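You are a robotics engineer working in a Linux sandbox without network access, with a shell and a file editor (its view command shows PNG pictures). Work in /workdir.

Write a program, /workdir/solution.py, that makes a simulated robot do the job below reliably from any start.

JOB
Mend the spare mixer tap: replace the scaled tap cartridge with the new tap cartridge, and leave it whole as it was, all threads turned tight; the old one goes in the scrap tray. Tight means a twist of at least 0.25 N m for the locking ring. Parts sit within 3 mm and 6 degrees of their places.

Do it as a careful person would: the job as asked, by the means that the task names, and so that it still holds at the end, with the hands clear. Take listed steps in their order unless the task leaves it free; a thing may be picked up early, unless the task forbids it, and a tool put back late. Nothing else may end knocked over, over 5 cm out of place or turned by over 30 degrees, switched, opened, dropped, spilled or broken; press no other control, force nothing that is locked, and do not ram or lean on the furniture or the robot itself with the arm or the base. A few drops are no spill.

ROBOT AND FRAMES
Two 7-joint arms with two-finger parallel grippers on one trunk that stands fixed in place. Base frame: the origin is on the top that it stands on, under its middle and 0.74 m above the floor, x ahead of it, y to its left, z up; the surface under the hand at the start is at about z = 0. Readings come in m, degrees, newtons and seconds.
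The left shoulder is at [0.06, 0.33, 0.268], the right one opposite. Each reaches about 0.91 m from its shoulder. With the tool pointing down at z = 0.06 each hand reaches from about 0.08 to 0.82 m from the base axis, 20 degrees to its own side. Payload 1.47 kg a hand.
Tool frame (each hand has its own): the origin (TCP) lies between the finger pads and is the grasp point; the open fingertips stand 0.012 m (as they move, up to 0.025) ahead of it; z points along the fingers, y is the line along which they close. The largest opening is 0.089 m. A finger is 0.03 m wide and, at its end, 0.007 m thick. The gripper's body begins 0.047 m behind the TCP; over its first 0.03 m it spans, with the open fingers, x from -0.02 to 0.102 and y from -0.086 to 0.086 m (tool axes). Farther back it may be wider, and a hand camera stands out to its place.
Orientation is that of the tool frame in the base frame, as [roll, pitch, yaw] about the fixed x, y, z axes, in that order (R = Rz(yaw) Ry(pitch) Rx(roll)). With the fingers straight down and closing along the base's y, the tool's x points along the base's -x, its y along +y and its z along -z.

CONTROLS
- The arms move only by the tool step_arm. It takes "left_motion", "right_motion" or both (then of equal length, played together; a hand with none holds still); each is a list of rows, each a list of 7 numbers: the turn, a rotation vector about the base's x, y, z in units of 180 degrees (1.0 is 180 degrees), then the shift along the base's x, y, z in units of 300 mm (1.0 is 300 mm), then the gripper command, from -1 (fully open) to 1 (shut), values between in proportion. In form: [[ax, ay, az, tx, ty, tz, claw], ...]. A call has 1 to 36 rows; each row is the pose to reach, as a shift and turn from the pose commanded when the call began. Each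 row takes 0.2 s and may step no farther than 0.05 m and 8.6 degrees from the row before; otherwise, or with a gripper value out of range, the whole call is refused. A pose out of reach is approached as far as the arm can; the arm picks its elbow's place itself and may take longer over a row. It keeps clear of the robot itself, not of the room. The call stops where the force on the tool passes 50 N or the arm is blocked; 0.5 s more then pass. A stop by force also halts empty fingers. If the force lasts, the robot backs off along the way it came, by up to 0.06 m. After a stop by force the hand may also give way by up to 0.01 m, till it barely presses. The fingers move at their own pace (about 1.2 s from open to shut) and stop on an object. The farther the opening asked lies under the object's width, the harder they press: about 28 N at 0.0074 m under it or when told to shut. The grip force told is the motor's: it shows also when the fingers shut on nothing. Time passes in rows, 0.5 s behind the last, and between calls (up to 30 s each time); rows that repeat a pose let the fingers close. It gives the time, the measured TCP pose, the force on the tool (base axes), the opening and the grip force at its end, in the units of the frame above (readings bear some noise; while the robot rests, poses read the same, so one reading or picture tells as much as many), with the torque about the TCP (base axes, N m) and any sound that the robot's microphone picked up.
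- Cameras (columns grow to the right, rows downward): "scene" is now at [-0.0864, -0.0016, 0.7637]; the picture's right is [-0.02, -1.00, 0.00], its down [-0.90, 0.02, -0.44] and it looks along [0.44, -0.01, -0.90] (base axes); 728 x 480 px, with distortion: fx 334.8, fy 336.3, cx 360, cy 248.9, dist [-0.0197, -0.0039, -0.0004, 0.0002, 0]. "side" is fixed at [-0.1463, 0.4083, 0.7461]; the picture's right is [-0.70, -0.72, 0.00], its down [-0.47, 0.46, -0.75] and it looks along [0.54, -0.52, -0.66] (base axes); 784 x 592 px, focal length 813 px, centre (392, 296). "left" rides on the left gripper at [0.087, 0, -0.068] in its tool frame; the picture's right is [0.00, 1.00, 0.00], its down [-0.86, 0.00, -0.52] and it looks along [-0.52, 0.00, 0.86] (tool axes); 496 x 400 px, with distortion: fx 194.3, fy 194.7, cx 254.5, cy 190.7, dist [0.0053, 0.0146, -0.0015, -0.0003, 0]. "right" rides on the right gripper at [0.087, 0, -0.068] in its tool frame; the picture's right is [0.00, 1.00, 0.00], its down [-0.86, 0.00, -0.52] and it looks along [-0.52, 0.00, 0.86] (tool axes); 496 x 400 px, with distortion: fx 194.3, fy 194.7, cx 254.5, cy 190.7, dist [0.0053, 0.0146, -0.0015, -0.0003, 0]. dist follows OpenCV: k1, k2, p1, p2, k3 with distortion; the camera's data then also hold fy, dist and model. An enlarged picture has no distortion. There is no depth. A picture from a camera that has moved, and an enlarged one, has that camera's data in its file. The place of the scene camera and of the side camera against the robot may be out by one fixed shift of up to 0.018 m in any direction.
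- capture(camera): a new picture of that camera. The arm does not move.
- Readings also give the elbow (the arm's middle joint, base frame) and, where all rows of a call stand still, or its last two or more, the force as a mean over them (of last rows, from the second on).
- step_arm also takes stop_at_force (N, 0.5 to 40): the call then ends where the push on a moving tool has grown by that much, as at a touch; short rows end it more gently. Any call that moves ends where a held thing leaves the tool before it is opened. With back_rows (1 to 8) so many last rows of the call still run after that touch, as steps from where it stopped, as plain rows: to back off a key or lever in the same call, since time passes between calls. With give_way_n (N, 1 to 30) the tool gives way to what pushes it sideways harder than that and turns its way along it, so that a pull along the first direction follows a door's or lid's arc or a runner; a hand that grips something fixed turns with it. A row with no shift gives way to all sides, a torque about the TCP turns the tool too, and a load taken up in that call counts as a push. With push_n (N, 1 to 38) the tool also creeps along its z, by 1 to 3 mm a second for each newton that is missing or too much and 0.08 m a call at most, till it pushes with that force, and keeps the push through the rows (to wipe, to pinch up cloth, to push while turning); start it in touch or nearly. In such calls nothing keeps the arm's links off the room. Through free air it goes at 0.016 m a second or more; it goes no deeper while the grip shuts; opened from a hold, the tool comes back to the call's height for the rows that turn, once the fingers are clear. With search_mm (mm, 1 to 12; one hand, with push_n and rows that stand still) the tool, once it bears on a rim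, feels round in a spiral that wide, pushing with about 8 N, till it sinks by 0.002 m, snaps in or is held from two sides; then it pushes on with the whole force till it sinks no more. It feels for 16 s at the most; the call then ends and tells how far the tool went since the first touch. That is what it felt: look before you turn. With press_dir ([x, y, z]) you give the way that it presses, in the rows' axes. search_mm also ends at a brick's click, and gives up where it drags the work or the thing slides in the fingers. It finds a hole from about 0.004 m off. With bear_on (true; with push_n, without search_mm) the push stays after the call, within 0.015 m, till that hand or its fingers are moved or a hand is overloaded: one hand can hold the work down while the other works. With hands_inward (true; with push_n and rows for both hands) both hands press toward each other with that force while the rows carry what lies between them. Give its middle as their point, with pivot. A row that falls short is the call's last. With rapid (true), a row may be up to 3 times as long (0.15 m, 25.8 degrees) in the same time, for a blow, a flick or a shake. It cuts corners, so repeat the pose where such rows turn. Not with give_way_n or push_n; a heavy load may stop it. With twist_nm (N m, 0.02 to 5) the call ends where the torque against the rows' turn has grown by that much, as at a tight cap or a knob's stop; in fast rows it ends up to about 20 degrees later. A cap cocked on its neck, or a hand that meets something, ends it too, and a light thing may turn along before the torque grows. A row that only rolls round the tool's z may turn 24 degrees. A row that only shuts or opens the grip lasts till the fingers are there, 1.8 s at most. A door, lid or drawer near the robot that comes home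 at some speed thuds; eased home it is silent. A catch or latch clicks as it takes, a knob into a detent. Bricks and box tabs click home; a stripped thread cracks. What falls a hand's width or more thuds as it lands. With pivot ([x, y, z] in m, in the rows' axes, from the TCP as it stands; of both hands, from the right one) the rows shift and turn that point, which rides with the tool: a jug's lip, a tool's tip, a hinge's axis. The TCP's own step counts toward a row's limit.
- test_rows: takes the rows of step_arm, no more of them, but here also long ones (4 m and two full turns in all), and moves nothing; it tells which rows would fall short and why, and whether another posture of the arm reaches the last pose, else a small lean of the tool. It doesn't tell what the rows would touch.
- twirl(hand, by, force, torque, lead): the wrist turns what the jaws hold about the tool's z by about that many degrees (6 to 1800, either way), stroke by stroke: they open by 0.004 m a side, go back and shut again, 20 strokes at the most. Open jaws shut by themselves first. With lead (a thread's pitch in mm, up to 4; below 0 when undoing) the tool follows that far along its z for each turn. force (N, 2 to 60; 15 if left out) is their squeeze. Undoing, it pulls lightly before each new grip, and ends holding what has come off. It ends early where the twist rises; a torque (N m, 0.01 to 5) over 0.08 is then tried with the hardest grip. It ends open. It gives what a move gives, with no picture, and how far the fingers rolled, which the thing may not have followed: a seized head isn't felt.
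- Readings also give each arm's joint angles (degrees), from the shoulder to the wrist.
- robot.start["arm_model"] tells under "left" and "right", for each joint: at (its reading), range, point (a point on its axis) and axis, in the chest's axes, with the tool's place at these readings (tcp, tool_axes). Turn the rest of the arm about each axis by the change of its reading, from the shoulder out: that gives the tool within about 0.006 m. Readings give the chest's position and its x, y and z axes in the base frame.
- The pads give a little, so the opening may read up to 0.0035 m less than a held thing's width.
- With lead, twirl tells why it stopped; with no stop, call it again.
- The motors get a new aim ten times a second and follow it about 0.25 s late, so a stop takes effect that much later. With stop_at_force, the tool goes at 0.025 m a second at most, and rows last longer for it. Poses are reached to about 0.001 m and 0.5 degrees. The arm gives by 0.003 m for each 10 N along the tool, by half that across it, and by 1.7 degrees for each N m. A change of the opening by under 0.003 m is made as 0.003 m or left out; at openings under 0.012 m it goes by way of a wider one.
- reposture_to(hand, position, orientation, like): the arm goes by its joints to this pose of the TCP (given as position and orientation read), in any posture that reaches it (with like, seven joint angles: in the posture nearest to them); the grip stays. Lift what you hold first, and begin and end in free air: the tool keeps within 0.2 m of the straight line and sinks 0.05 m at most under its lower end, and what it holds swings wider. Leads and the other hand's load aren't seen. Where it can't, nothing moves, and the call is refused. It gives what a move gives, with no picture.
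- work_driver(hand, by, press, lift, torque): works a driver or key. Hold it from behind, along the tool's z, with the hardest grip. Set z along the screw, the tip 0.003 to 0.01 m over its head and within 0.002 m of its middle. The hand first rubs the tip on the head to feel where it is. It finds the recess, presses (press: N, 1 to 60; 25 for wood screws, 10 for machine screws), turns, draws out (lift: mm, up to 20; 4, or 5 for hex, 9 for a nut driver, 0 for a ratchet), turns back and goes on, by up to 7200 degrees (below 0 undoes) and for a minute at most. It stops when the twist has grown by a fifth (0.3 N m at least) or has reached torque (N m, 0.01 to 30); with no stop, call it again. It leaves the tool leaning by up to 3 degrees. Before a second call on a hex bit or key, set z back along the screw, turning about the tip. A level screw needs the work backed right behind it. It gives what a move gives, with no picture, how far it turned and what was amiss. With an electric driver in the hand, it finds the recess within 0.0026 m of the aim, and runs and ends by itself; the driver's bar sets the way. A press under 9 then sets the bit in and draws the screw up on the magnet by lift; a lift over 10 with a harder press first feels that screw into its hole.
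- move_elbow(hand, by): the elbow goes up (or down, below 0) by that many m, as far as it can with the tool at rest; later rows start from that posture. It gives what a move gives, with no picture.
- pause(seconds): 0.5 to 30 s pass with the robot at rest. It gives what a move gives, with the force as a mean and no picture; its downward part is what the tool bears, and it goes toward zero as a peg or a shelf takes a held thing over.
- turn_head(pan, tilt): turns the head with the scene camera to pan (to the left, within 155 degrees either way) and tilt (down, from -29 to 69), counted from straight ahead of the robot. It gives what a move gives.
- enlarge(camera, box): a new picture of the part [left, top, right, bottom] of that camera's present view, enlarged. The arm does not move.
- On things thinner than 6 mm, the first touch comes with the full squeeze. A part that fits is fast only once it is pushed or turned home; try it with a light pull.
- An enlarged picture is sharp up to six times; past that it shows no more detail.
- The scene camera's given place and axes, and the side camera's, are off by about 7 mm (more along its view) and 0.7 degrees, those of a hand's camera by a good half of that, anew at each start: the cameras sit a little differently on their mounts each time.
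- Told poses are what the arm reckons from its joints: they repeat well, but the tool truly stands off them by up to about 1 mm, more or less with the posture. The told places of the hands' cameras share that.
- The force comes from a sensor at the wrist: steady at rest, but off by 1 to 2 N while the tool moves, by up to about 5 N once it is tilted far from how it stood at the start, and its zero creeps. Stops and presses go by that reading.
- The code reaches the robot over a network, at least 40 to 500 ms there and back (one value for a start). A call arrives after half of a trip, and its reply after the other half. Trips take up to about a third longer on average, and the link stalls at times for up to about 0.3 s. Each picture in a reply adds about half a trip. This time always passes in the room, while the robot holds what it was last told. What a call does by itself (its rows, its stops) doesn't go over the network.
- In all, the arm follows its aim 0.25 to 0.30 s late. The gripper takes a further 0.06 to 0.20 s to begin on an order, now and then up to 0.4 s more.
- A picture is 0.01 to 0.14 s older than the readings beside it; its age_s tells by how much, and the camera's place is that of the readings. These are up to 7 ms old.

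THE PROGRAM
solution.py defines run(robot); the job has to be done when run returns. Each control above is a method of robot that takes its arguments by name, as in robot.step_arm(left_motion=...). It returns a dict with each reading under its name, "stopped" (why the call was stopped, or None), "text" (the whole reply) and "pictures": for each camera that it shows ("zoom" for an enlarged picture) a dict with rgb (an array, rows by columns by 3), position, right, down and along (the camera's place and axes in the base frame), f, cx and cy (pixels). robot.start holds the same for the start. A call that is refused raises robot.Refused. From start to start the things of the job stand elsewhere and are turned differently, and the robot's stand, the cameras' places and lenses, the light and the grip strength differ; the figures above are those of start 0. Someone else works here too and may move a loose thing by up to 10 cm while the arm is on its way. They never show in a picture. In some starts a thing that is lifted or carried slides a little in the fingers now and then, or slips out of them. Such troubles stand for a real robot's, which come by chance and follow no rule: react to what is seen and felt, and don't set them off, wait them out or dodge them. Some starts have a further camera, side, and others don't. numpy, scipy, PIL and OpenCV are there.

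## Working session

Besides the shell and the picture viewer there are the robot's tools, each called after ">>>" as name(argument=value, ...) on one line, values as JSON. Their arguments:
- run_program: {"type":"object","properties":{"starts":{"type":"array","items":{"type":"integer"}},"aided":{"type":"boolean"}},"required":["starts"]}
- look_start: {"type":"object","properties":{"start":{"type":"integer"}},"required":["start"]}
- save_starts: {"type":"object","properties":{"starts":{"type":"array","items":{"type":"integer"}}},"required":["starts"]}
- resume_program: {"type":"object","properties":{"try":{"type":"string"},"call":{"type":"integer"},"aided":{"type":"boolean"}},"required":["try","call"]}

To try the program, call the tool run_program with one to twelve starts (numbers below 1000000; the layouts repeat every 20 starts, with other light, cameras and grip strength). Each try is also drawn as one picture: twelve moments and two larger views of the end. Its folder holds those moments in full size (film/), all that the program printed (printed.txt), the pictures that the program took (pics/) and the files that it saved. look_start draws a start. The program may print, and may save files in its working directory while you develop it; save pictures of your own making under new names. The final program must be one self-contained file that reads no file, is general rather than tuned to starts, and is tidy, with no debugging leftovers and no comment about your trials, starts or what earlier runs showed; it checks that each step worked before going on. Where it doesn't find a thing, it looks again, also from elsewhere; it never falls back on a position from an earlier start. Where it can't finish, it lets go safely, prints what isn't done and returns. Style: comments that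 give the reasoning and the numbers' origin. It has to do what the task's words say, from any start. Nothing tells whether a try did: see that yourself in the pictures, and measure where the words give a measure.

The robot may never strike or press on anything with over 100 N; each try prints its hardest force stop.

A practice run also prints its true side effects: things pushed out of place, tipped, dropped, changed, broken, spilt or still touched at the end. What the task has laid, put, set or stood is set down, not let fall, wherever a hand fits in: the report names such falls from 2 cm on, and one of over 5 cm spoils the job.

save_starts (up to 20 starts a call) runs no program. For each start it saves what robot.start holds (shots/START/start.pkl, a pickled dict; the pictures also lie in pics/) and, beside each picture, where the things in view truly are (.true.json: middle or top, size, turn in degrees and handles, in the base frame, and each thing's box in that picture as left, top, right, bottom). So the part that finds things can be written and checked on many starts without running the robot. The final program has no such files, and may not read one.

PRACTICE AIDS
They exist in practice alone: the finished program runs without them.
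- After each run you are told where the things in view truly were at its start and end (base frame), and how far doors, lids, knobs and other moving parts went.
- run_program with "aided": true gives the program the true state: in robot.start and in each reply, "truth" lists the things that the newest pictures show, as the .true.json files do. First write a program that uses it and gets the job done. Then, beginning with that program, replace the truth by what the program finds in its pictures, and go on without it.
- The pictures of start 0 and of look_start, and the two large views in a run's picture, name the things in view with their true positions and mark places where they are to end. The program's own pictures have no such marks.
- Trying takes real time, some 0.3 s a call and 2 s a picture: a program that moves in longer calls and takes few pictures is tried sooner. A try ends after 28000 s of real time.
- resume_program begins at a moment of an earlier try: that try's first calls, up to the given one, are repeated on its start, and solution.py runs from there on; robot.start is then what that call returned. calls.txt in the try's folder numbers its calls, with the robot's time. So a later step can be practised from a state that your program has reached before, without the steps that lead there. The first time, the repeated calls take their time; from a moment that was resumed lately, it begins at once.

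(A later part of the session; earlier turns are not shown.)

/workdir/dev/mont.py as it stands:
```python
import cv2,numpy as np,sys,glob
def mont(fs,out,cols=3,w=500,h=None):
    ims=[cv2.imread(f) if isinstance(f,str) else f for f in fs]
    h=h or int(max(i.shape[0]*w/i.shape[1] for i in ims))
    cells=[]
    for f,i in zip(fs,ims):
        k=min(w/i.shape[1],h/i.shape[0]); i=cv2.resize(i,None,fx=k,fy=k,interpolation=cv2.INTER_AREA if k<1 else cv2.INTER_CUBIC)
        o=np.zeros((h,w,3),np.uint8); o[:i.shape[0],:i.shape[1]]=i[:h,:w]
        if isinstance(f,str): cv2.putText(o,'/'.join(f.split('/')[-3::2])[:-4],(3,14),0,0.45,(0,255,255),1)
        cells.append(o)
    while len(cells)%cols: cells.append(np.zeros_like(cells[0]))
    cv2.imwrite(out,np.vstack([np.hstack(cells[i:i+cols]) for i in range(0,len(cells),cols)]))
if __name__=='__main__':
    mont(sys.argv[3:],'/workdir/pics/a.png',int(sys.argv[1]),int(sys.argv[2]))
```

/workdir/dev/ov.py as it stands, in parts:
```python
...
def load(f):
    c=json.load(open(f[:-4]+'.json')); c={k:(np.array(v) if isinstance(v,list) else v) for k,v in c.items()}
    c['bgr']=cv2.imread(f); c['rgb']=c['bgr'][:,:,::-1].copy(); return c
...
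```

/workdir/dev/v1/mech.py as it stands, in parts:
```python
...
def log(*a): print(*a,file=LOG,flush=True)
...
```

```bash
cd /workdir; python3 - <<'E'
import re,glob
for s in (1,3,4,5,6,8,10,11,12,13,14,17):
    prev=None
    for l in open(f'runs/020_start{s}/log.txt'):
        m=re.match(r'\s+inhand (\w+) (\w+) n=(\d+) t=([\d.]+) at \[(.*?)\] tilt (\d+) yaw (-?\d+) gap ([\d.]+)',l)
        if not m: continue
        n,tag=m[1],m[2]; p=[float(x) for x in m[5].split()]; tl=int(m[6]); y=int(m[7])
        if prev and prev[0]==n and tag!='grip' and tag!='stroke' and (max(abs(a-b) for a,b in zip(p,prev[2]))>1.6 or abs(tl-prev[3])>2 or abs(y-prev[4])>3):
            print(s,n,prev[1],'->',tag,'n',m[3],prev[2],p,'tilt',prev[3],tl,'yaw',prev[4],y,'gap',m[8])
        if tag=='grip' and (abs(p[0])>2 or tl>2): print(s,n,'grip',p,tl,y)
        prev=(n,tag,p,tl,y)
E
```

```text
4 handle over -> low n 57 [1.0, -0.2, 26.2] [0.8, -0.6, 27.9] tilt 0 1 yaw 0 0 gap 0.0435
4 handle low -> down n 58 [0.8, -0.6, 27.9] [0.5, -0.9, 26.1] tilt 1 0 yaw 0 0 gap 0.0435
4 ring up -> over n 259 [-0.2, 0.0, 25.2] [1.5, -0.1, 24.2] tilt 0 0 yaw -33 -32 gap 0.0473
5 dome low -> down n 83 [-0.7, 0.2, 25.5] [-0.1, 0.5, 25.6] tilt 0 0 yaw -107 -102 gap 0.054
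5 ring stroke -> up n 132 [-0.0, -0.2, 24.4] [0.4, -0.0, 27.5] tilt 0 0 yaw 78 79 gap 0.0471
5 ring up -> over n 134 [0.4, -0.0, 27.5] [0.4, -0.2, 33.4] tilt 0 0 yaw 79 79 gap 0.0471
5 ring up -> over n 256 [-1.3, -0.4, 25.1] [-0.4, 0.1, 30.0] tilt 0 0 yaw 79 78 gap 0.0471
5 dome grip -> up n 362 [-1.2, -0.6, 25.6] [-0.7, 0.3, 30.0] tilt 0 0 yaw -102 -101 gap 0.054
5 handle up -> over n 405 [-0.6, -0.3, 25.0] [-1.8, 0.0, 32.1] tilt 0 4 yaw 0 1 gap 0.0435
6 ring grip -> up n 251 [0.1, 0.5, 24.5] [0.7, 8.5, 102.9] tilt 0 0 yaw 57 56 gap 0.0175
8 handle up -> over n 52 [-0.4, -0.6, 27.2] [-0.4, -0.5, 33.1] tilt 0 4 yaw 0 0 gap 0.0437
8 ring up -> over n 133 [1.4, 0.1, 25.0] [1.0, 0.2, 25.0] tilt 0 0 yaw 96 100 gap 0.0471
8 handle grip -> up n 374 [-0.2, -0.3, 26.0] [-16.1, 0.8, 110.2] tilt 0 0 yaw 0 -2 gap 0.0
11 handle up -> over n 57 [0.7, -0.6, 26.6] [-0.1, -0.2, 33.1] tilt 0 4 yaw 0 0 gap 0.0435
11 dome over -> low n 88 [-1.3, -0.7, 25.3] [-0.6, -0.1, 24.7] tilt 0 0 yaw -110 -105 gap 0.0545
11 dome up -> over n 340 [-0.9, -0.6, 26.2] [-0.7, 0.1, 32.6] tilt 0 1 yaw -102 -101 gap 0.054
12 old grip -> pulled n 173 [0.2, -0.1, 65.1] [0.2, -0.5, 67.1] tilt 0 0 yaw -110 -109 gap 0.024
13 ring grip [-1.6, 0.7, 30.9] 3 -169
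13 ring up -> over n 248 [-1.4, 0.9, 31.9] [-1.2, -0.9, 30.6] tilt 3 3 yaw -169 -169 gap 0.0472
13 dome up -> over n 318 [-0.1, 1.1, 26.5] [-0.0, -1.4, 26.1] tilt 0 0 yaw -110 -110 gap 0.0547
13 handle grip [2.1, -0.8, 29.3] 0 -13
14 handle grip -> pulled n 53 [-0.5, 0.2, 25.5] [0.0, 0.3, 27.8] tilt 0 2 yaw 0 0 gap 0.0435
14 old up -> over n 179 [0.6, -0.5, 65.5] [-1.1, 0.2, 65.4] tilt 0 1 yaw -110 -110 gap 0.024
14 dome up -> over n 330 [-0.6, 1.0, 28.0] [0.1, -0.7, 27.7] tilt 0 0 yaw -109 -109 gap 0.0548
17 handle over -> low n 55 [-0.5, -0.3, 26.9] [-0.9, -0.6, 25.2] tilt 1 0 yaw 0 0 gap 0.0436
```

```bash
cd /workdir; grep -n -B6 -A8 "left the tool" runs/020_start11/log.txt | cut -c1-190; echo; for s in 1 3 4 13 14; do echo == $s; grep -E "slots|parts tray|leaflet" runs/020_start$s/log.txt | cut -c1-190| uniq; grep -E " down t=" runs/020_start$s/log.txt | cut -c1-190;  done; grep -B3 -A12 "MOVED" runs/020_start17/log.txt | cut -c1-170; grep -E " down t=|slots" runs/020_start17/log.txt | cut -c1-190
```

```text
225-  press 374 [0.1774 0.083  0.1879] [-1.2  1.2 14.2] 0.0305 0 0.135
226-  press 375 [0.1775 0.0828 0.1878] [-2.4  2.2 18.7] 0.0307 0 0.135
227-  press 376 [0.1774 0.0831 0.1877] [-0.2  1.7 19.9] 0.0307 0 0.135
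228-   # 377 step_arm ['heard: snap']
229-  press 377 [0.1772 0.0838 0.187 ] [-2.8  2.6 21.2] 0.0305 0 0.134
230-PRESS dome 21.2 ['heard: snap']
231:   # 378 step_arm ['stopped in row 3 (left hand): the held thing left the tool; the commanded pose is now the measured one']
232-     truth dome cover [0.177, 0.085, 0.148] -98.0 0 [0.134, 0.162]
233-387 around handle t=618.8 l p=[0.44, 0.2333, 0.0262] o=[179.9, -0.2, 100.1] F=[-0.4, -0.8, 0.3] T=[0.12, -0.06, -0.01] gap=0.0695 gf=0.1 q=[-44, 17, 55, 144, -30, 29, 136]
234-388 grip handle t=621.0 l p=[0.44, 0.2328, 0.0259] o=[-180.0, 0.3, 100.1] F=[-0.3, -0.8, 0.5] T=[0.13, 0.0, -0.02] gap=0.0435 gf=28.1
235-   inhand handle grip n=388 t=621.0 at [ 0.4 -0.1 25.9] tilt 0 yaw -0 gap 0.0435
236-   inhand handle up n=390 t=624.2 at [ 0.7  0.5 26.4] tilt 1 yaw -0 gap 0.0435
237-   inhand handle over n=392 t=630.8 at [ 0.4 -0.4 25.9] tilt 1 yaw 0 gap 0.0435
238-  push 401 [0.1767 0.0841 0.216 ] [-0.2 -0.4  0. ] 0 0.19
239-  push 402 [0.1767 0.0843 0.2142] [-0.2 -0.3  0.2] 0 0.188

== 1
     truth leaflet [0.596, 0.117, 0.133] -90.0 0 [0.0, 0.265]
     truth parts tray [0.353, 0.357, 0.006] -99.0 0 [0.0, 0.012]
slots {'ring': (array([0.325, 0.355]), 0.004), 'dome': (array([0.415, 0.39 ]), 0.004), 'handle': (array([0.52, 0.4 ]), 0.0)}
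     truth leaflet [0.596, 0.117, 0.133] -90.0 0 [0.0, 0.265]
     truth parts tray [0.348, 0.358, 0.006] -100.0 0 [0.0, 0.012]
57 down t=101.2 l p=[0.5203, 0.3997, 0.0255] o=[179.9, -0.3, 99.9] F=[0.0, 0.2, 0.3] T=[-0.06, -0.02, 0.0] gap=0.0435 gf=26.5 q=[-31, 21, 22, 129, -16, 32, 103]
87 down t=146.1 l p=[0.4145, 0.3891, 0.0299] o=[-179.9, -0.1, -90.2] F=[-0.1, 0.2, 0.7] T=[-0.02, 0.02, 0.0] gap=0.0547 gf=26.5 q=[9, 4, -18, 152, 3, 24, -102]
139 down t=263.1 l p=[0.3258, 0.3544, 0.029] o=[180.0, 0.1, -89.8] F=[-0.4, 0.3, 1.0] T=[-0.07, -0.02, -0.01] gap=0.0477 gf=27.2 q=[28, -14, -40, 169, -23, 23, -79]
182 down t=327.4 l p=[0.3374, -0.1584, 0.0693] o=[180.0, -0.1, -30.0] F=[0.0, 0.2, 0.7] T=[-0.07, -0.03, -0.01] gap=0.0239 gf=27.4 q=[32, 33, 32, 105, -23, 48, 46]
== 3
     truth leaflet [0.514, 0.119, 0.133] -92.0 0 [0.0, 0.265]
     truth parts tray [0.255, 0.42, 0.006] -85.0 0 [0.0, 0.012]
slots {'ring': (array([0.305, 0.465]), 0.004), 'dome': (array([0.405, 0.405]), 0.0), 'handle': (array([0.51, 0.4 ]), 0.0)}
     truth leaflet [0.514, 0.119, 0.133] -92.0 0 [0.0, 0.265]
     truth parts tray [0.242, 0.42, 0.006] -84.0 0 [0.0, 0.012]
55 down t=90.1 l p=[0.5102, 0.3995, 0.0254] o=[180.0, 0.0, 100.3] F=[0.0, 0.5, 0.6] T=[-0.1, 0.07, 0.0] gap=0.0437 gf=27.8 q=[-7, 18, -2, 132, 1, 30, 91]
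82 down t=128.1 l p=[0.4053, 0.4045, 0.0257] o=[179.8, 0.1, -90.1] F=[0.3, 0.0, 0.0] T=[-0.01, 0.07, 0.0] gap=0.0547 gf=27.2 q=[43, 6, -53, 153, 13, 24, -111]
148 down t=266.3 l p=[0.3045, 0.4656, 0.0287] o=[-180.0, 0.2, -90.0] F=[0.0, 0.4, 0.1] T=[-0.01, 0.06, -0.02] gap=0.0475 gf=26.9 q=[44, -52, -86, 161, -73, 55, -69]
191 down t=325.7 l p=[0.2339, -0.1047, 0.0692] o=[179.9, 0.0, -29.9] F=[0.7, -0.2, -0.4] T=[-0.01, 0.09, 0.0] gap=0.0239 gf=27.6 q=[44, 15, 24, 128, -10, 38, 46]
== 4
     truth leaflet [0.515, 0.048, 0.133] -85.0 0 [0.0, 0.265]
     truth parts tray [0.259, 0.254, 0.006] -80.0 0 [0.0, 0.012]
slots {'ring': (array([0.395, 0.32 ]), 0.0), 'dome': (array([0.49, 0.33]), 0.0), 'handle': (array([0.315, 0.415]), 0.0)}
     truth leaflet [0.539, 0.054, 0.133] -92.0 0 [0.0, 0.265]
     truth parts tray [0.257, 0.254, 0.006] -80.0 0 [0.0, 0.012]
58 down t=90.6 l p=[0.3148, 0.4148, 0.0261] o=[180.0, 0.3, 100.0] F=[0.1, 0.4, -0.4] T=[-0.02, -0.01, 0.01] gap=0.0435 gf=27.6 q=[13, -12, -38, 169, -19, 22, 94]
86 down t=131.5 l p=[0.4895, 0.3301, 0.0361] o=[-179.9, 0.0, -89.9] F=[-0.7, 0.0, 0.0] T=[-0.08, -0.06, -0.06] gap=0.0547 gf=26.8 q=[43, 18, -42, 137, 23, 32, -106]
143 down t=256.9 l p=[0.3949, 0.3196, 0.0244] o=[179.9, 0.0, -90.0] F=[0.5, 0.3, 0.4] T=[-0.01, 0.05, -0.02] gap=0.0473 gf=27.0 q=[92, -28, -98, 153, -53, 36, -50]
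184 down t=313.6 l p=[0.2582, -0.2267, 0.0695] o=[179.8, 0.1, -29.8] F=[0.2, 0.0, 0.1] T=[-0.01, 0.03, -0.02] gap=0.024 gf=28.2 q=[69, 34, 1, 98, 0, 49, 41]
== 13
     truth leaflet [0.606, -0.1, 0.133] -96.0 0 [0.0, 0.265]
     truth parts tray [0.378, 0.255, 0.006] -96.0 0 [0.0, 0.012]
slots {'ring': (array([0.315, 0.205]), 0.004), 'dome': (array([0.385, 0.105]), 0.0), 'handle': (array([0.33, 0.31]), 0.004)}
     truth leaflet [0.606, -0.1, 0.133] -96.0 0 [0.0, 0.265]
     truth parts tray [0.398, 0.256, 0.006] -97.0 0 [0.0, 0.012]
57 down t=98.6 l p=[0.3303, 0.3095, 0.0307] o=[179.8, -0.2, 100.1] F=[-0.2, 0.2, 0.2] T=[-0.01, 0.03, 0.01] gap=0.0435 gf=27.0 q=[4, -11, 1, 169, 0, 22, 105]
86 down t=144.6 l p=[0.3852, 0.1047, 0.0252] o=[-179.9, -0.3, -89.9] F=[0.0, 0.1, -0.3] T=[0.01, 0.01, 0.01] gap=0.0547 gf=27.0 q=[45, 10, -9, 145, 4, 25, -58]
132 down t=249.8 l p=[0.3148, 0.2047, 0.0279] o=[179.8, 0.2, -90.2] F=[-0.2, 0.1, 0.0] T=[0.02, -0.01, 0.01] gap=0.0477 gf=27.1 q=[56, -9, -33, 166, -14, 22, -54]
173 down t=314.7 l p=[0.3706, -0.2606, 0.0691] o=[179.9, -0.2, -29.6] F=[0.1, -0.4, 0.4] T=[0.01, 0.02, 0.01] gap=0.024 gf=27.5 q=[50, 51, 19, 71, -17, 61, 41]
== 14
     truth leaflet [0.566, -0.036, 0.133] -92.0 0 [0.0, 0.265]
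     truth parts tray [0.33, 0.245, 0.006] -97.0 0 [0.0, 0.012]
slots {'ring': (array([0.32, 0.26]), 0.004), 'dome': (array([0.48, 0.25]), 0.0), 'handle': (array([0.34, 0.39]), 0.0)}
     truth leaflet [0.566, -0.036, 0.133] -92.0 0 [0.0, 0.265]
     truth parts tray [0.34, 0.245, 0.006] -96.0 0 [0.0, 0.012]
58 down t=93.0 l p=[0.3403, 0.3903, 0.0255] o=[-179.9, 0.2, 100.1] F=[-0.1, 0.2, -0.2] T=[-0.01, -0.01, 0.01] gap=0.0435 gf=27.7 q=[-4, -7, -9, 166, -3, 21, 90]
87 down t=138.4 l p=[0.4802, 0.2498, 0.0255] o=[180.0, 0.2, -89.9] F=[0.1, 0.2, 0.2] T=[-0.04, -0.02, 0.01] gap=0.0548 gf=27.2 q=[18, 14, -7, 138, 3, 28, -82]
138 down t=251.4 l p=[0.3203, 0.2599, 0.0287] o=[-180.0, -0.1, -90.0] F=[0.4, 0.1, -0.2] T=[0.01, 0.03, 0.0] gap=0.0481 gf=27.3 q=[46, -13, -37, 169, -20, 23, -61]
181 down t=316.2 l p=[0.2944, -0.2455, 0.0694] o=[179.8, 0.4, -30.3] F=[0.4, 0.0, 0.4] T=[-0.01, 0.03, 0.0] gap=0.024 gf=28.3 q=[40, 46, 37, 86, -30, 58, 54]
  press 375 [ 0.2775 -0.0279  0.1868] [-1.5  2.5 16.1] 0.0304 0 0.134
PRESS dome 16.1 ['heard: snap']
     truth dome cover [0.277, -0.026, 0.148] -100.0 0 [0.134, 0.162]
MOVED handle [0.45481721 0.24900894 0.        ] [0.50491972 0.20662748 0.        ] 95.0 0
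     truth spare mixer tap [0.272, -0.056, 0.074] -100.0 0 [0.0, 0.148]
     truth new tap cartridge [0.277, -0.026, 0.15] 32.0 0 [0.112, 0.188]
     truth dome cover [0.277, -0.026, 0.148] -100.0 0 [0.134, 0.162]
     truth tap handle [0.502, 0.24, 0.016] 95.0 0 [0.0, 0.031]
     truth leaflet [0.562, -0.142, 0.133] -92.0 0 [0.0, 0.265]
     truth parts tray [0.305, 0.223, 0.006] -98.0 0 [0.0, 0.012]
     truth scrap tray [0.303, -0.32, 0.006] -63.0 0 [0.0, 0.012]
     truth scaled tap cartridge [0.303, -0.32, 0.042] -140.0 0 [0.004, 0.08]
     truth locking ring [0.277, -0.026, 0.146] 138.0 0 [0.137, 0.155]
392 around handle t=736.7 l p=[0.5052, 0.2065, 0.0262] o=[179.9, 0.2, 94.8] F=[0.1, -0.5, 0.1] T=[0.06, 0.02, 0.0] gap=0.0696 gf=0.1 q=[-8, 20, 23, 130, -15, 31, 121]
393 grip handle t=738.9 l p=[0.5049, 0.2065, 0.0267] o=[-179.9, 0.1, 94.8] F=[0.4, -0.1, 0.4] T=[-0.01, 0.05, 0.01] gap=0.0436 gf=27.8
   inhand handle grip n=393 t=738.9 at [ 0.2  0.1 26.7] tilt 0 yaw 0 gap 0.0436
slots {'ring': (array([0.315, 0.25 ]), 0.004), 'dome': (array([0.445, 0.145]), 0.0), 'handle': (array([0.455, 0.25 ]), 0.0)}
56 down t=105.0 l p=[0.4551, 0.2492, 0.0256] o=[179.9, -0.1, 99.8] F=[-0.2, 0.0, 0.0] T=[0.02, -0.02, 0.01] gap=0.0436 gf=26.9 q=[34, 12, -21, 143, 9, 26, 105]
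82 down t=150.0 l p=[0.4448, 0.1445, 0.0255] o=[-179.9, 0.0, -89.9] F=[0.0, 0.1, 1.0] T=[0.04, 0.06, 0.01] gap=0.0548 gf=26.8 q=[58, 17, -30, 138, 17, 29, -77]
135 down t=277.3 l p=[0.3148, 0.2494, 0.0286] o=[-180.0, 0.0, -89.9] F=[0.3, -0.3, 0.6] T=[-0.01, 0.07, 0.01] gap=0.0472 gf=27.5 q=[74, -22, -68, 167, -46, 30, -41]
180 down t=351.2 l p=[0.3035, -0.32, 0.0697] o=[-179.8, 0.0, -29.8] F=[0.3, 0.2, 0.9] T=[-0.01, 0.04, 0.0] gap=0.024 gf=28.4 q=[68, 57, 4, 57, -4, 66, 41]
```

```bash
cd /workdir; python3 dev/mont.py 4 440 runs/020_start13/k*_{handle,dome,ring}_put.png runs/020_start13/k*_end.png  $(ls runs/020_start13/k*_ring_wide.png | tail -n 1) $(ls runs/020_start13/k*_handle_wide.png | tail -n 1) $(ls runs/020_start4/k*_dome_wide.png | tail -n 1) $(ls runs/020_start17/k*_handle_wide.png | tail -n 2) runs/020_start17/k*_handle_put.png runs/020_start6/k*_lost.png
```

```text
(no output)
```

View /workdir/pics/a.png

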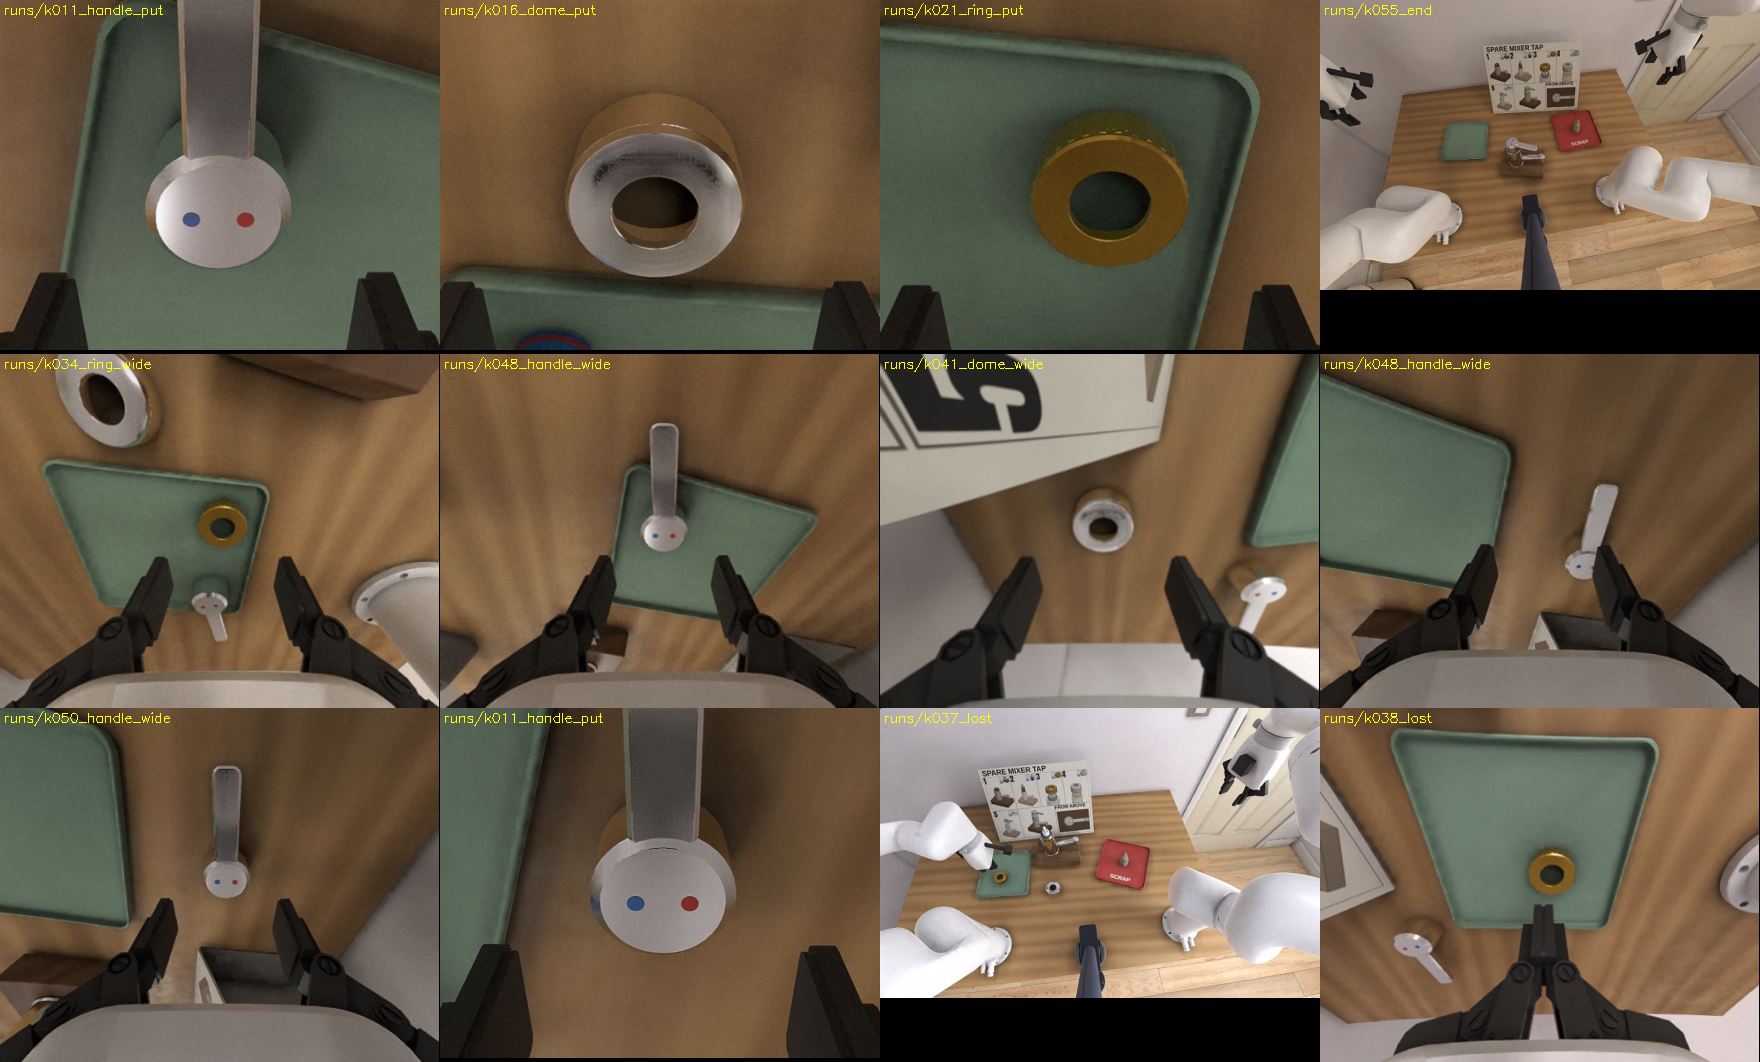

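```bash
cd /workdir; cat > dev/data.py <<'E'
import pickle,cv2,numpy as np,glob,os
from scipy.spatial.transform import Rotation as Rot
from scipy.optimize import least_squares
def shots(run):
    S=pickle.load(open(f'/workdir/runs/{run}/shots.pkl','rb'))
    for c in S: c['path']=f'/workdir/runs/{run}/'+c['file']
    return S
def img(c):
    if 'rgb' not in c: c['rgb']=cv2.imread(c['path'])[:,:,::-1].copy()
    return c['rgb']
def cam(c,x=np.zeros(6)):
    R=c['rot']; D=R@Rot.from_rotvec(x[3:]).as_matrix()@R.T
    return c['position']+R@x[:3], D@np.column_stack([c['right'],c['down'],c['along']])
def proj(c,P,x=np.zeros(6)):
    o,A=cam(c,x); q=(np.asarray(P)-o)@A
    return np.stack([c['cx']+c['f']*q[...,0]/q[...,2],c['cy']+c.get('fy',c['f'])*q[...,1]/q[...,2]],-1)
def dots(c):
    im=cv2.GaussianBlur(img(c).astype(np.float32),(0,0),1.5)+8; L=np.log(im); out=[]
    s=c['f']*0.002/np.linalg.norm(c['position']-[*c['pos'][:2],0.197])
    for m in (L[...,0]-L[...,1]-0.7*np.abs(L[...,1]-L[...,2]),L[...,2]-L[...,0]):
        d=cv2.GaussianBlur(m,(0,0),s*0.6)-cv2.GaussianBlur(m,(0,0),s*1.6)
        H,W=d.shape; yy,xx=np.mgrid[:H,:W]; e=proj(c,[*c['pos'][:2],0.197]); d[np.hypot(xx-e[0],yy-e[1])>s*8]=-9
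        v,u=np.unravel_index(d.argmax(),d.shape); r=np.hypot(xx-u,yy-v)
        a,b=np.median(im[r<s*0.4],0),np.median(im[(r>s*1.7)&(r<s*2.1)],0)
        w=np.clip(((im-b)@(a-b)/((a-b)@(a-b))-0.3)/0.4,0,1)*(r<s*1.7)
        out.append([(w*xx).sum()/w.sum(),(w*yy).sum()/w.sum()])
    return np.array(out)
def calib(S,verbose=False):
    C=[c for c in S if c['tag']=='calib']; D=[dots(c) for c in C]; a=C[0]['pos'][:2]
    def f(v):
        P=np.array([[*v[6:8],0.197],[*v[8:10],0.197]])
        return np.r_[np.concatenate([((proj(c,P,v[:6])-d)/c['f']*0.17/0.0001).ravel() for c,d in zip(C,D)]),v[:3]/0.004,v[3:6]/0.007]
    r=least_squares(f,np.r_[np.zeros(6),a,a],x_scale=0.001)
    if verbose: print('dp',np.round(r.x[:3]*1000,1),'dr',np.round(np.degrees(r.x[3:6]),2),'res mm',np.round(np.sqrt(np.mean(r.fun[:-6]**2))*0.1,3),'sep',round(np.linalg.norm(r.x[6:8]-r.x[8:10]),4),'ax',np.round((r.x[6:8]+r.x[8:10])/2,4),'yaw',round(np.degrees(np.arctan2(*(r.x[8:10]-r.x[6:8])[::-1]))-90,1),C[0]['truth']['dome cover']['centre'],C[0]['truth']['dome cover']['yaw'])
    return r.x[:6],(r.x[6:8]+r.x[8:10])/2,np.degrees(np.arctan2(*(r.x[8:10]-r.x[6:8])[::-1]))-90
RUNS=['018_start0','018_start7']+[f'020_start{i}' for i in (1,3,4,5,6,8,10,11,12,13,14,17)]
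if __name__=='__main__':
    for run in RUNS: print(run,end=' '); calib(shots(run),True)
    print({k:v for k,v in shots(run)[3].items() if k!='truth'}); print([c['tag'] for c in shots(run)])
E
python3 dev/data.py
```

```text
018_start0 dp [-2.9  2.1 -1.2] dr [ 0.28  0.08 -0.11] res mm 0.13 sep 0.0161 ax [0.2466 0.0873] yaw -89.0 [0.246, 0.087, 0.148] -90.0
018_start7 dp [ 1.  -1.8  7. ] dr [-0.19 -0.28 -0.1 ] res mm 0.081 sep 0.0162 ax [ 0.301 -0.031] yaw -96.1 [0.301, -0.03, 0.148] -96.0
020_start1 dp [ 5.2 -0.2 -6.3] dr [-0.09 -0.51  0.  ] res mm 0.083 sep 0.0161 ax [0.3016 0.1287] yaw -110.3 [0.303, 0.13, 0.148] -110.0
020_start3 dp [-1.1 -3.  -0.8] dr [0.25 0.04 0.03] res mm 0.039 sep 0.0161 ax [0.3175 0.1803] yaw -83.0 [0.318, 0.181, 0.148] -83.0
020_start4 dp [-4.5  0.7  7.5] dr [-0.2   0.   -0.13] res mm 0.123 sep 0.0158 ax [0.3115 0.0195] yaw -83.8 [0.312, 0.021, 0.148] -84.0
020_start5 dp [ 2.4  0.1 -0.8] dr [-0.11 -0.28  0.  ] res mm 0.052 sep 0.016 ax [0.2633 0.0723] yaw -96.3 [0.264, 0.072, 0.148] -96.0
020_start6 dp [1.5 0.2 3. ] dr [-0.49  0.37  0.03] res mm 0.084 sep 0.0159 ax [0.4069 0.1199] yaw -91.2 [0.407, 0.12, 0.148] -92.0
020_start8 dp [ 0.4 -0.2  2.7] dr [0.24 0.28 0.15] res mm 0.099 sep 0.0159 ax [0.2563 0.0834] yaw -77.2 [0.256, 0.083, 0.148] -77.0
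020_start10 dp [-4.3  0.1  6.7] dr [ 0.44 -0.28  0.02] res mm 0.066 sep 0.0161 ax [ 0.3506 -0.0347] yaw -89.6 [0.351, -0.035, 0.148] -90.0
020_start11 dp [ 4.8 -0.9 -5.9] dr [0.11 0.3  0.  ] res mm 0.055 sep 0.0161 ax [0.1762 0.0846] yaw -107.0 [0.177, 0.085, 0.148] -107.0
020_start12 dp [-6.8  6.6  4. ] dr [0.36 1.98 2.71] res mm 3.785 sep 0.009 ax [0.1742 0.0916] yaw -99.4 [0.177, 0.09, 0.148] -97.0
020_start13 dp [2.6 1.4 0.1] dr [ 0.03  0.72 -0.02] res mm 0.064 sep 0.0157 ax [0.2412 0.0312] yaw -104.3 [0.241, 0.032, 0.148] -104.0
020_start14 dp [ 2.   2.3 -1.2] dr [ 0.05 -0.25  0.04] res mm 0.105 sep 0.0161 ax [0.3127 0.0123] yaw -41.5 [0.312, 0.012, 0.148] -41.0
020_start17 dp [ 0.7  0.6 -4.7] dr [ 0.48 -0.38 -0.13] res mm 0.11 sep 0.0161 ax [ 0.2766 -0.027 ] yaw -99.8 [0.277, -0.026, 0.148] -100.0
{'position': array([ 0.1916, -0.0145,  0.3025]), 'right': array([1.501e-01, 9.887e-01, 5.000e-04]), 'down': array([ 0.8452, -0.1286,  0.5188]), 'along': array([ 0.513 , -0.0775, -0.8549]), 'f': 717.6, 'cx': 247.7, 'cy': 98.1, 'age_s': 0.025, 'tag': 'calib', 'file': 'k003_calib.png', 'pos': array([ 0.2774, -0.027 ,  0.2351]), 'rot': array([[-0.98849238,  0.15125758,  0.00198924],
       [ 0.15126059,  0.98849284,  0.00146125],
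       [-0.00174533,  0.00174533, -0.99999695]]), 'gap': 0.0888, 'call': 10, 'path': '/workdir/runs/020_start17/k003_calib.png'}
['parked', 'calib_wide', 'calib', 'calib', 'calib', 'calib', 'calib', 'handle_wide', 'handle_look', 'handle_grip', 'handle_held', 'handle_put', 'dome_wide', 'dome_look', 'dome_grip', 'dome_held', 'dome_put', 'ring_wide', 'ring_look', 'ring_grip', 'ring_held', 'ring_put', 'old_wide', 'old_look', 'old_grip', 'old_held', 'old_put', 'new_wide', 'new_look', 'new_grip', 'new_over_wide', 'new_over_tap', 'new_over_held', 'new_fitted', 'ring_wide', 'ring_look', 'ring_grip', 'ring_over_wide', 'ring_over_tap', 'ring_over_held', 'ring_fitted', 'dome_wide', 'dome_look', 'dome_grip', 'dome_over_wide', 'dome_over_tap', 'dome_over_held', 'dome_fitted', 'handle_wide', 'handle_look', 'handle_wide', 'handle_look', 'handle_grip', 'handle_over_wide', 'handle_over_tap', 'handle_over_held', 'handle_fitted', 'end']
```

```bash
cd /workdir; r=runs/020_start3; python3 dev/mont.py 4 496 $r/k00{8}* $r/k008* $r/k010* $r/k013* $r/k015* $r/k018* $r/k020* $r/k023* $r/k025* $r/k028* $r/k031* $r/k032* $r/k033* $r/k038* $r/k045* $r/k047* $r/k052* 2>&1 | tail -n 1; python3 dev/mont.py 4 496 $r/k008* $r/k010* $r/k013* $r/k015* $r/k018* $r/k020* $r/k023* $r/k025* $r/k028* $r/k031* $r/k032* $r/k033* $r/k038* $r/k045* $r/k047* $r/k052*
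```

```text
AttributeError: 'NoneType' object has no attribute 'shape'
```

View /workdir/pics/a.png

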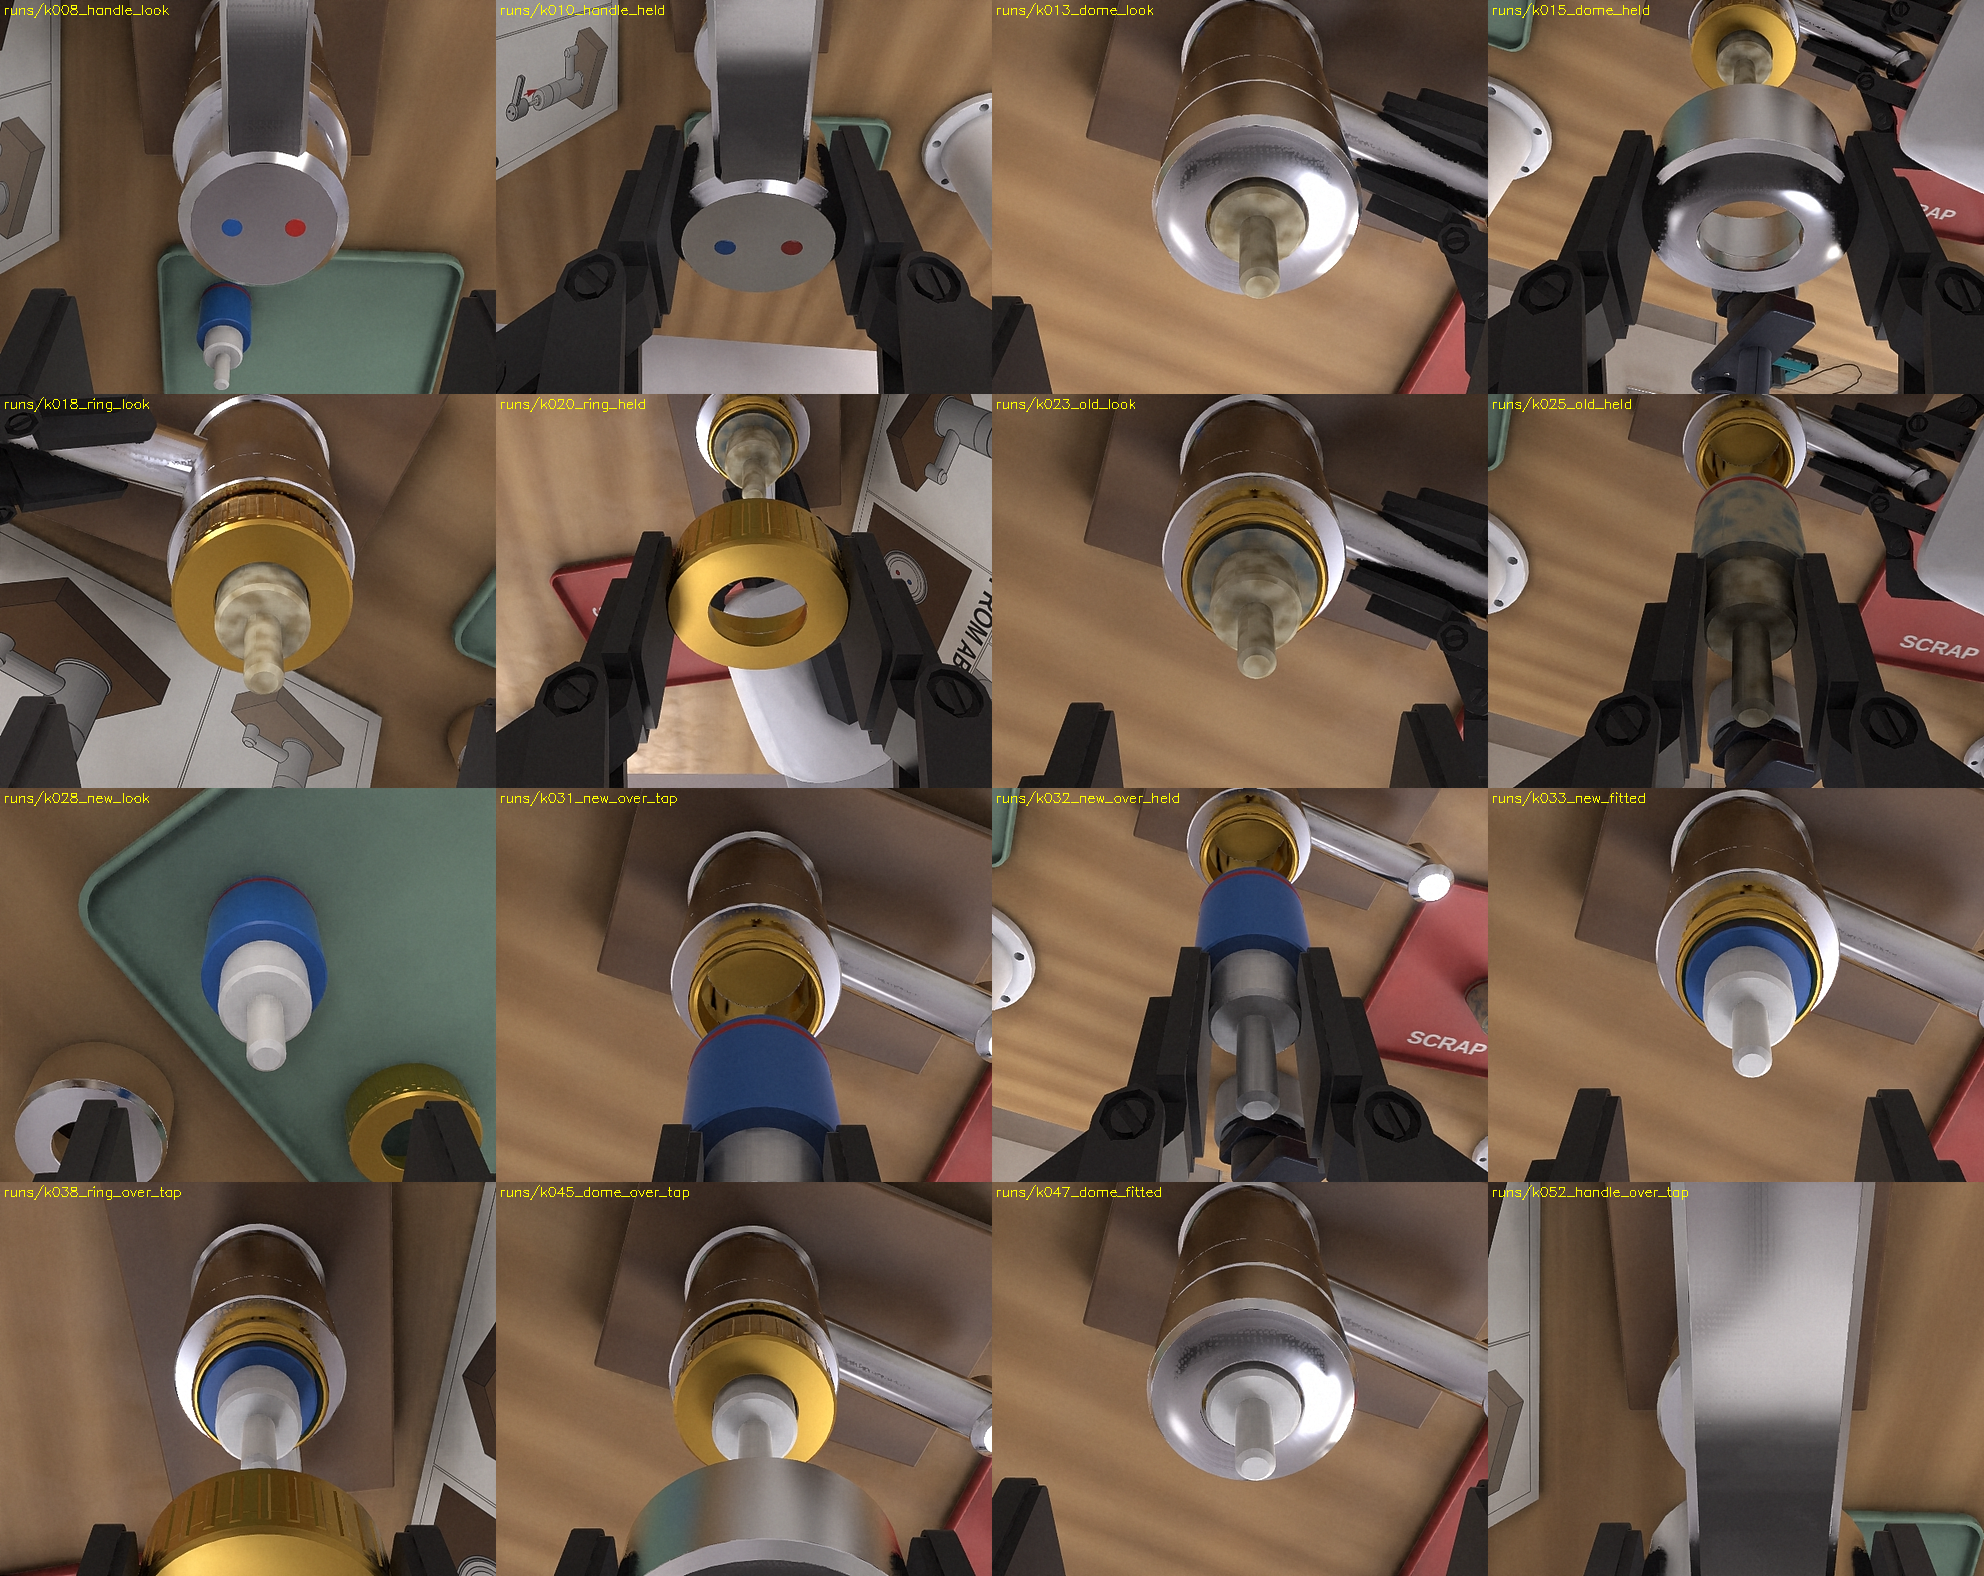

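```bash
cd /workdir; cat > dev/prof.py <<'E'
import sys; sys.path.insert(0,'/workdir/dev')
from data import *
from scipy.ndimage import map_coordinates, maximum_filter
def grad(c,s=1.0):
    im=np.sqrt(cv2.GaussianBlur(img(c).astype(np.float32),(0,0),s)+4)
    return cv2.Sobel(im,-1,1,0)/8,cv2.Sobel(im,-1,0,1)/8
def hough(c,x,ax,rs,zs,half):
    gx,gy=grad(c); o,_=cam(c,x); a0=np.arctan2(*(o[:2]-ax)[::-1])
    th=a0+np.radians(np.linspace(-half,half,60))
    Z,R,T=np.meshgrid(zs,rs,th,indexing='ij')
    P=lambda t:np.stack([ax[0]+R*np.cos(t),ax[1]+R*np.sin(t),Z],-1)
    q=proj(c,P(T),x); t=proj(c,P(T+0.01),x)-q; t/=np.linalg.norm(t,axis=-1,keepdims=True)
    mx,my=q[...,0].reshape(-1,60).astype(np.float32),q[...,1].reshape(-1,60).astype(np.float32)
    g=np.concatenate([cv2.remap(gx,mx[i:i+30000],my[i:i+30000],1)*t[...,1].reshape(-1,60,1)[i:i+30000]-cv2.remap(gy,mx[i:i+30000],my[i:i+30000],1)*t[...,0].reshape(-1,60,1)[i:i+30000] for i in range(0,len(mx),30000)])
    g=np.linalg.norm(g,axis=-1); return (g/(g+0.3)).mean(1).reshape(Z.shape[:2])
if __name__=='__main__':
  rs=np.arange(0.002,0.034,0.0002); tiles=[]
  data=[(shots(r),)+calib(shots(r)) for r in ('020_start3','020_start5','020_start10','020_start14','020_start13','018_start7')]
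  for tag,z0,z1 in (('calib',0.16,0.2),('dome_look',0.128,0.192),('ring_look',0.128,0.192),('new_fitted',0.128,0.192),('new_over_tap',0.105,0.155),('new_over_tap',0.03,0.05)):
    zs=np.arange(z0,z1,0.0002)
    for half in (85,177):
        H=0
        for S,x,ax,yaw in data:
            c=[c for c in S if c['tag']==tag][-1 if tag=='calib' else 0]
            if tag.startswith('new'): ax=np.array([c for c in S if c['tag']=='new_fitted'][0]['truth']['new tap cartridge']['centre'][:2])*0+ax
            H=H+hough(c,x,ax,rs,zs,half)/len(data)
        pk=np.argwhere((H==maximum_filter(H,7))&(H>0.3)); pk=sorted(pk.tolist(),key=lambda p:-H[p[0],p[1]])[:12]
        print(tag,half,' '.join(f'({rs[j]*1000:.1f},{zs[i]*1000:.1f}):{H[i,j]:.2f}' for i,j in sorted(pk)))
E
python3 dev/prof.py
```

```text
calib 85 (26.0,160.0):0.56 (28.2,160.0):0.41 (18.6,160.6):0.38 (2.0,162.4):0.50 (21.6,163.2):0.53 (22.0,166.6):0.52 (22.0,170.6):0.50 (23.6,175.4):0.38 (23.4,176.4):0.38 (17.6,183.0):0.37 (22.0,193.4):0.70 (18.6,197.2):0.76
calib 177 (26.0,160.0):0.43 (21.8,163.6):0.35 (22.0,166.6):0.35 (22.0,170.6):0.36 (28.2,183.4):0.33 (27.8,184.6):0.34 (26.2,186.2):0.37 (25.4,187.4):0.36 (22.0,193.4):0.65 (18.6,197.0):0.78 (23.8,197.8):0.33
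dome_look 85 (27.0,130.6):0.69 (27.0,133.2):0.73 (21.2,141.6):0.47 (2.0,141.8):0.66 (2.4,146.0):0.60 (20.0,146.8):0.48 (4.4,149.4):0.60 (27.8,157.2):0.68 (26.2,161.0):0.64 (13.0,161.8):0.88 (12.0,164.2):0.79 (4.6,186.4):0.55
dome_look 177 (27.0,130.4):0.51 (27.6,135.0):0.52 (2.0,141.8):0.60 (4.6,147.0):0.50 (6.2,149.4):0.53 (27.8,157.4):0.63 (11.4,158.6):0.58 (26.0,160.4):0.66 (13.2,162.2):0.74 (12.2,164.6):0.68 (4.6,186.4):0.60 (3.4,188.2):0.53
ring_look 85 (26.0,128.0):0.69 (25.2,128.2):0.69 (26.0,130.4):0.68 (24.0,132.0):0.80 (27.6,132.4):0.83 (27.4,135.2):0.81 (24.2,136.6):0.81 (26.4,142.0):0.68 (12.4,153.6):0.74 (24.2,153.8):0.75 (12.8,154.4):0.74 (12.2,155.6):0.76
ring_look 177 (24.2,132.8):0.51 (27.8,133.2):0.57 (27.4,135.2):0.56 (24.2,136.4):0.52 (24.0,153.2):0.67 (12.8,154.4):0.57 (23.2,154.6):0.61 (12.2,155.6):0.57 (12.2,164.4):0.63 (11.2,166.2):0.54 (4.6,186.2):0.58 (3.2,188.0):0.52
new_fitted 85 (2.0,128.0):0.58 (18.8,128.6):0.61 (12.4,130.0):0.62 (20.6,131.0):0.65 (27.6,132.2):0.76 (20.4,133.8):0.66 (20.8,136.8):0.68 (18.6,142.2):0.75 (20.4,146.6):0.74 (19.0,147.4):0.84 (12.2,150.6):0.69 (18.8,152.4):0.75
new_fitted 177 (20.6,130.8):0.53 (20.8,131.6):0.53 (27.6,132.2):0.65 (21.4,138.8):0.58 (20.6,147.2):0.62 (19.0,147.6):0.69 (18.2,150.8):0.62 (18.4,151.8):0.62 (15.6,158.4):0.51 (12.2,165.2):0.54 (4.6,186.6):0.52 (3.4,188.4):0.57
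new_over_tap 85 (27.6,132.4):0.79 (20.6,135.2):0.70 (16.6,138.6):0.66 (17.8,139.2):0.69 (18.4,140.8):0.69 (17.6,141.4):0.70 (18.2,145.4):0.73 (21.0,146.2):0.72 (20.4,147.0):0.73 (19.0,147.6):0.74 (20.6,148.6):0.73 (20.6,152.0):0.72
new_over_tap 177 (20.0,107.8):0.60 (19.4,109.2):0.60 (17.8,113.2):0.58 (19.6,120.8):0.58 (17.8,126.0):0.60 (20.4,127.0):0.61 (19.8,128.6):0.60 (19.2,130.0):0.61 (15.2,132.4):0.61 (27.6,132.6):0.63 (15.2,134.4):0.60 (18.2,145.4):0.58
new_over_tap 85 (28.0,30.0):0.75 (30.0,41.0):0.85 (33.0,43.6):0.31 (27.2,44.0):0.80 (27.4,45.0):0.80 (33.2,45.2):0.31 (9.6,49.8):0.30 (2.0,50.0):0.50
new_over_tap 177 (28.8,32.0):0.59 (8.2,33.8):0.38 (5.6,35.4):0.40 (29.6,36.2):0.61 (26.6,37.0):0.58 (6.6,38.4):0.41 (29.8,40.0):0.61 (27.2,40.6):0.58 (27.0,42.0):0.58 (27.0,42.8):0.58 (27.4,44.8):0.58 (2.0,50.0):0.53
```

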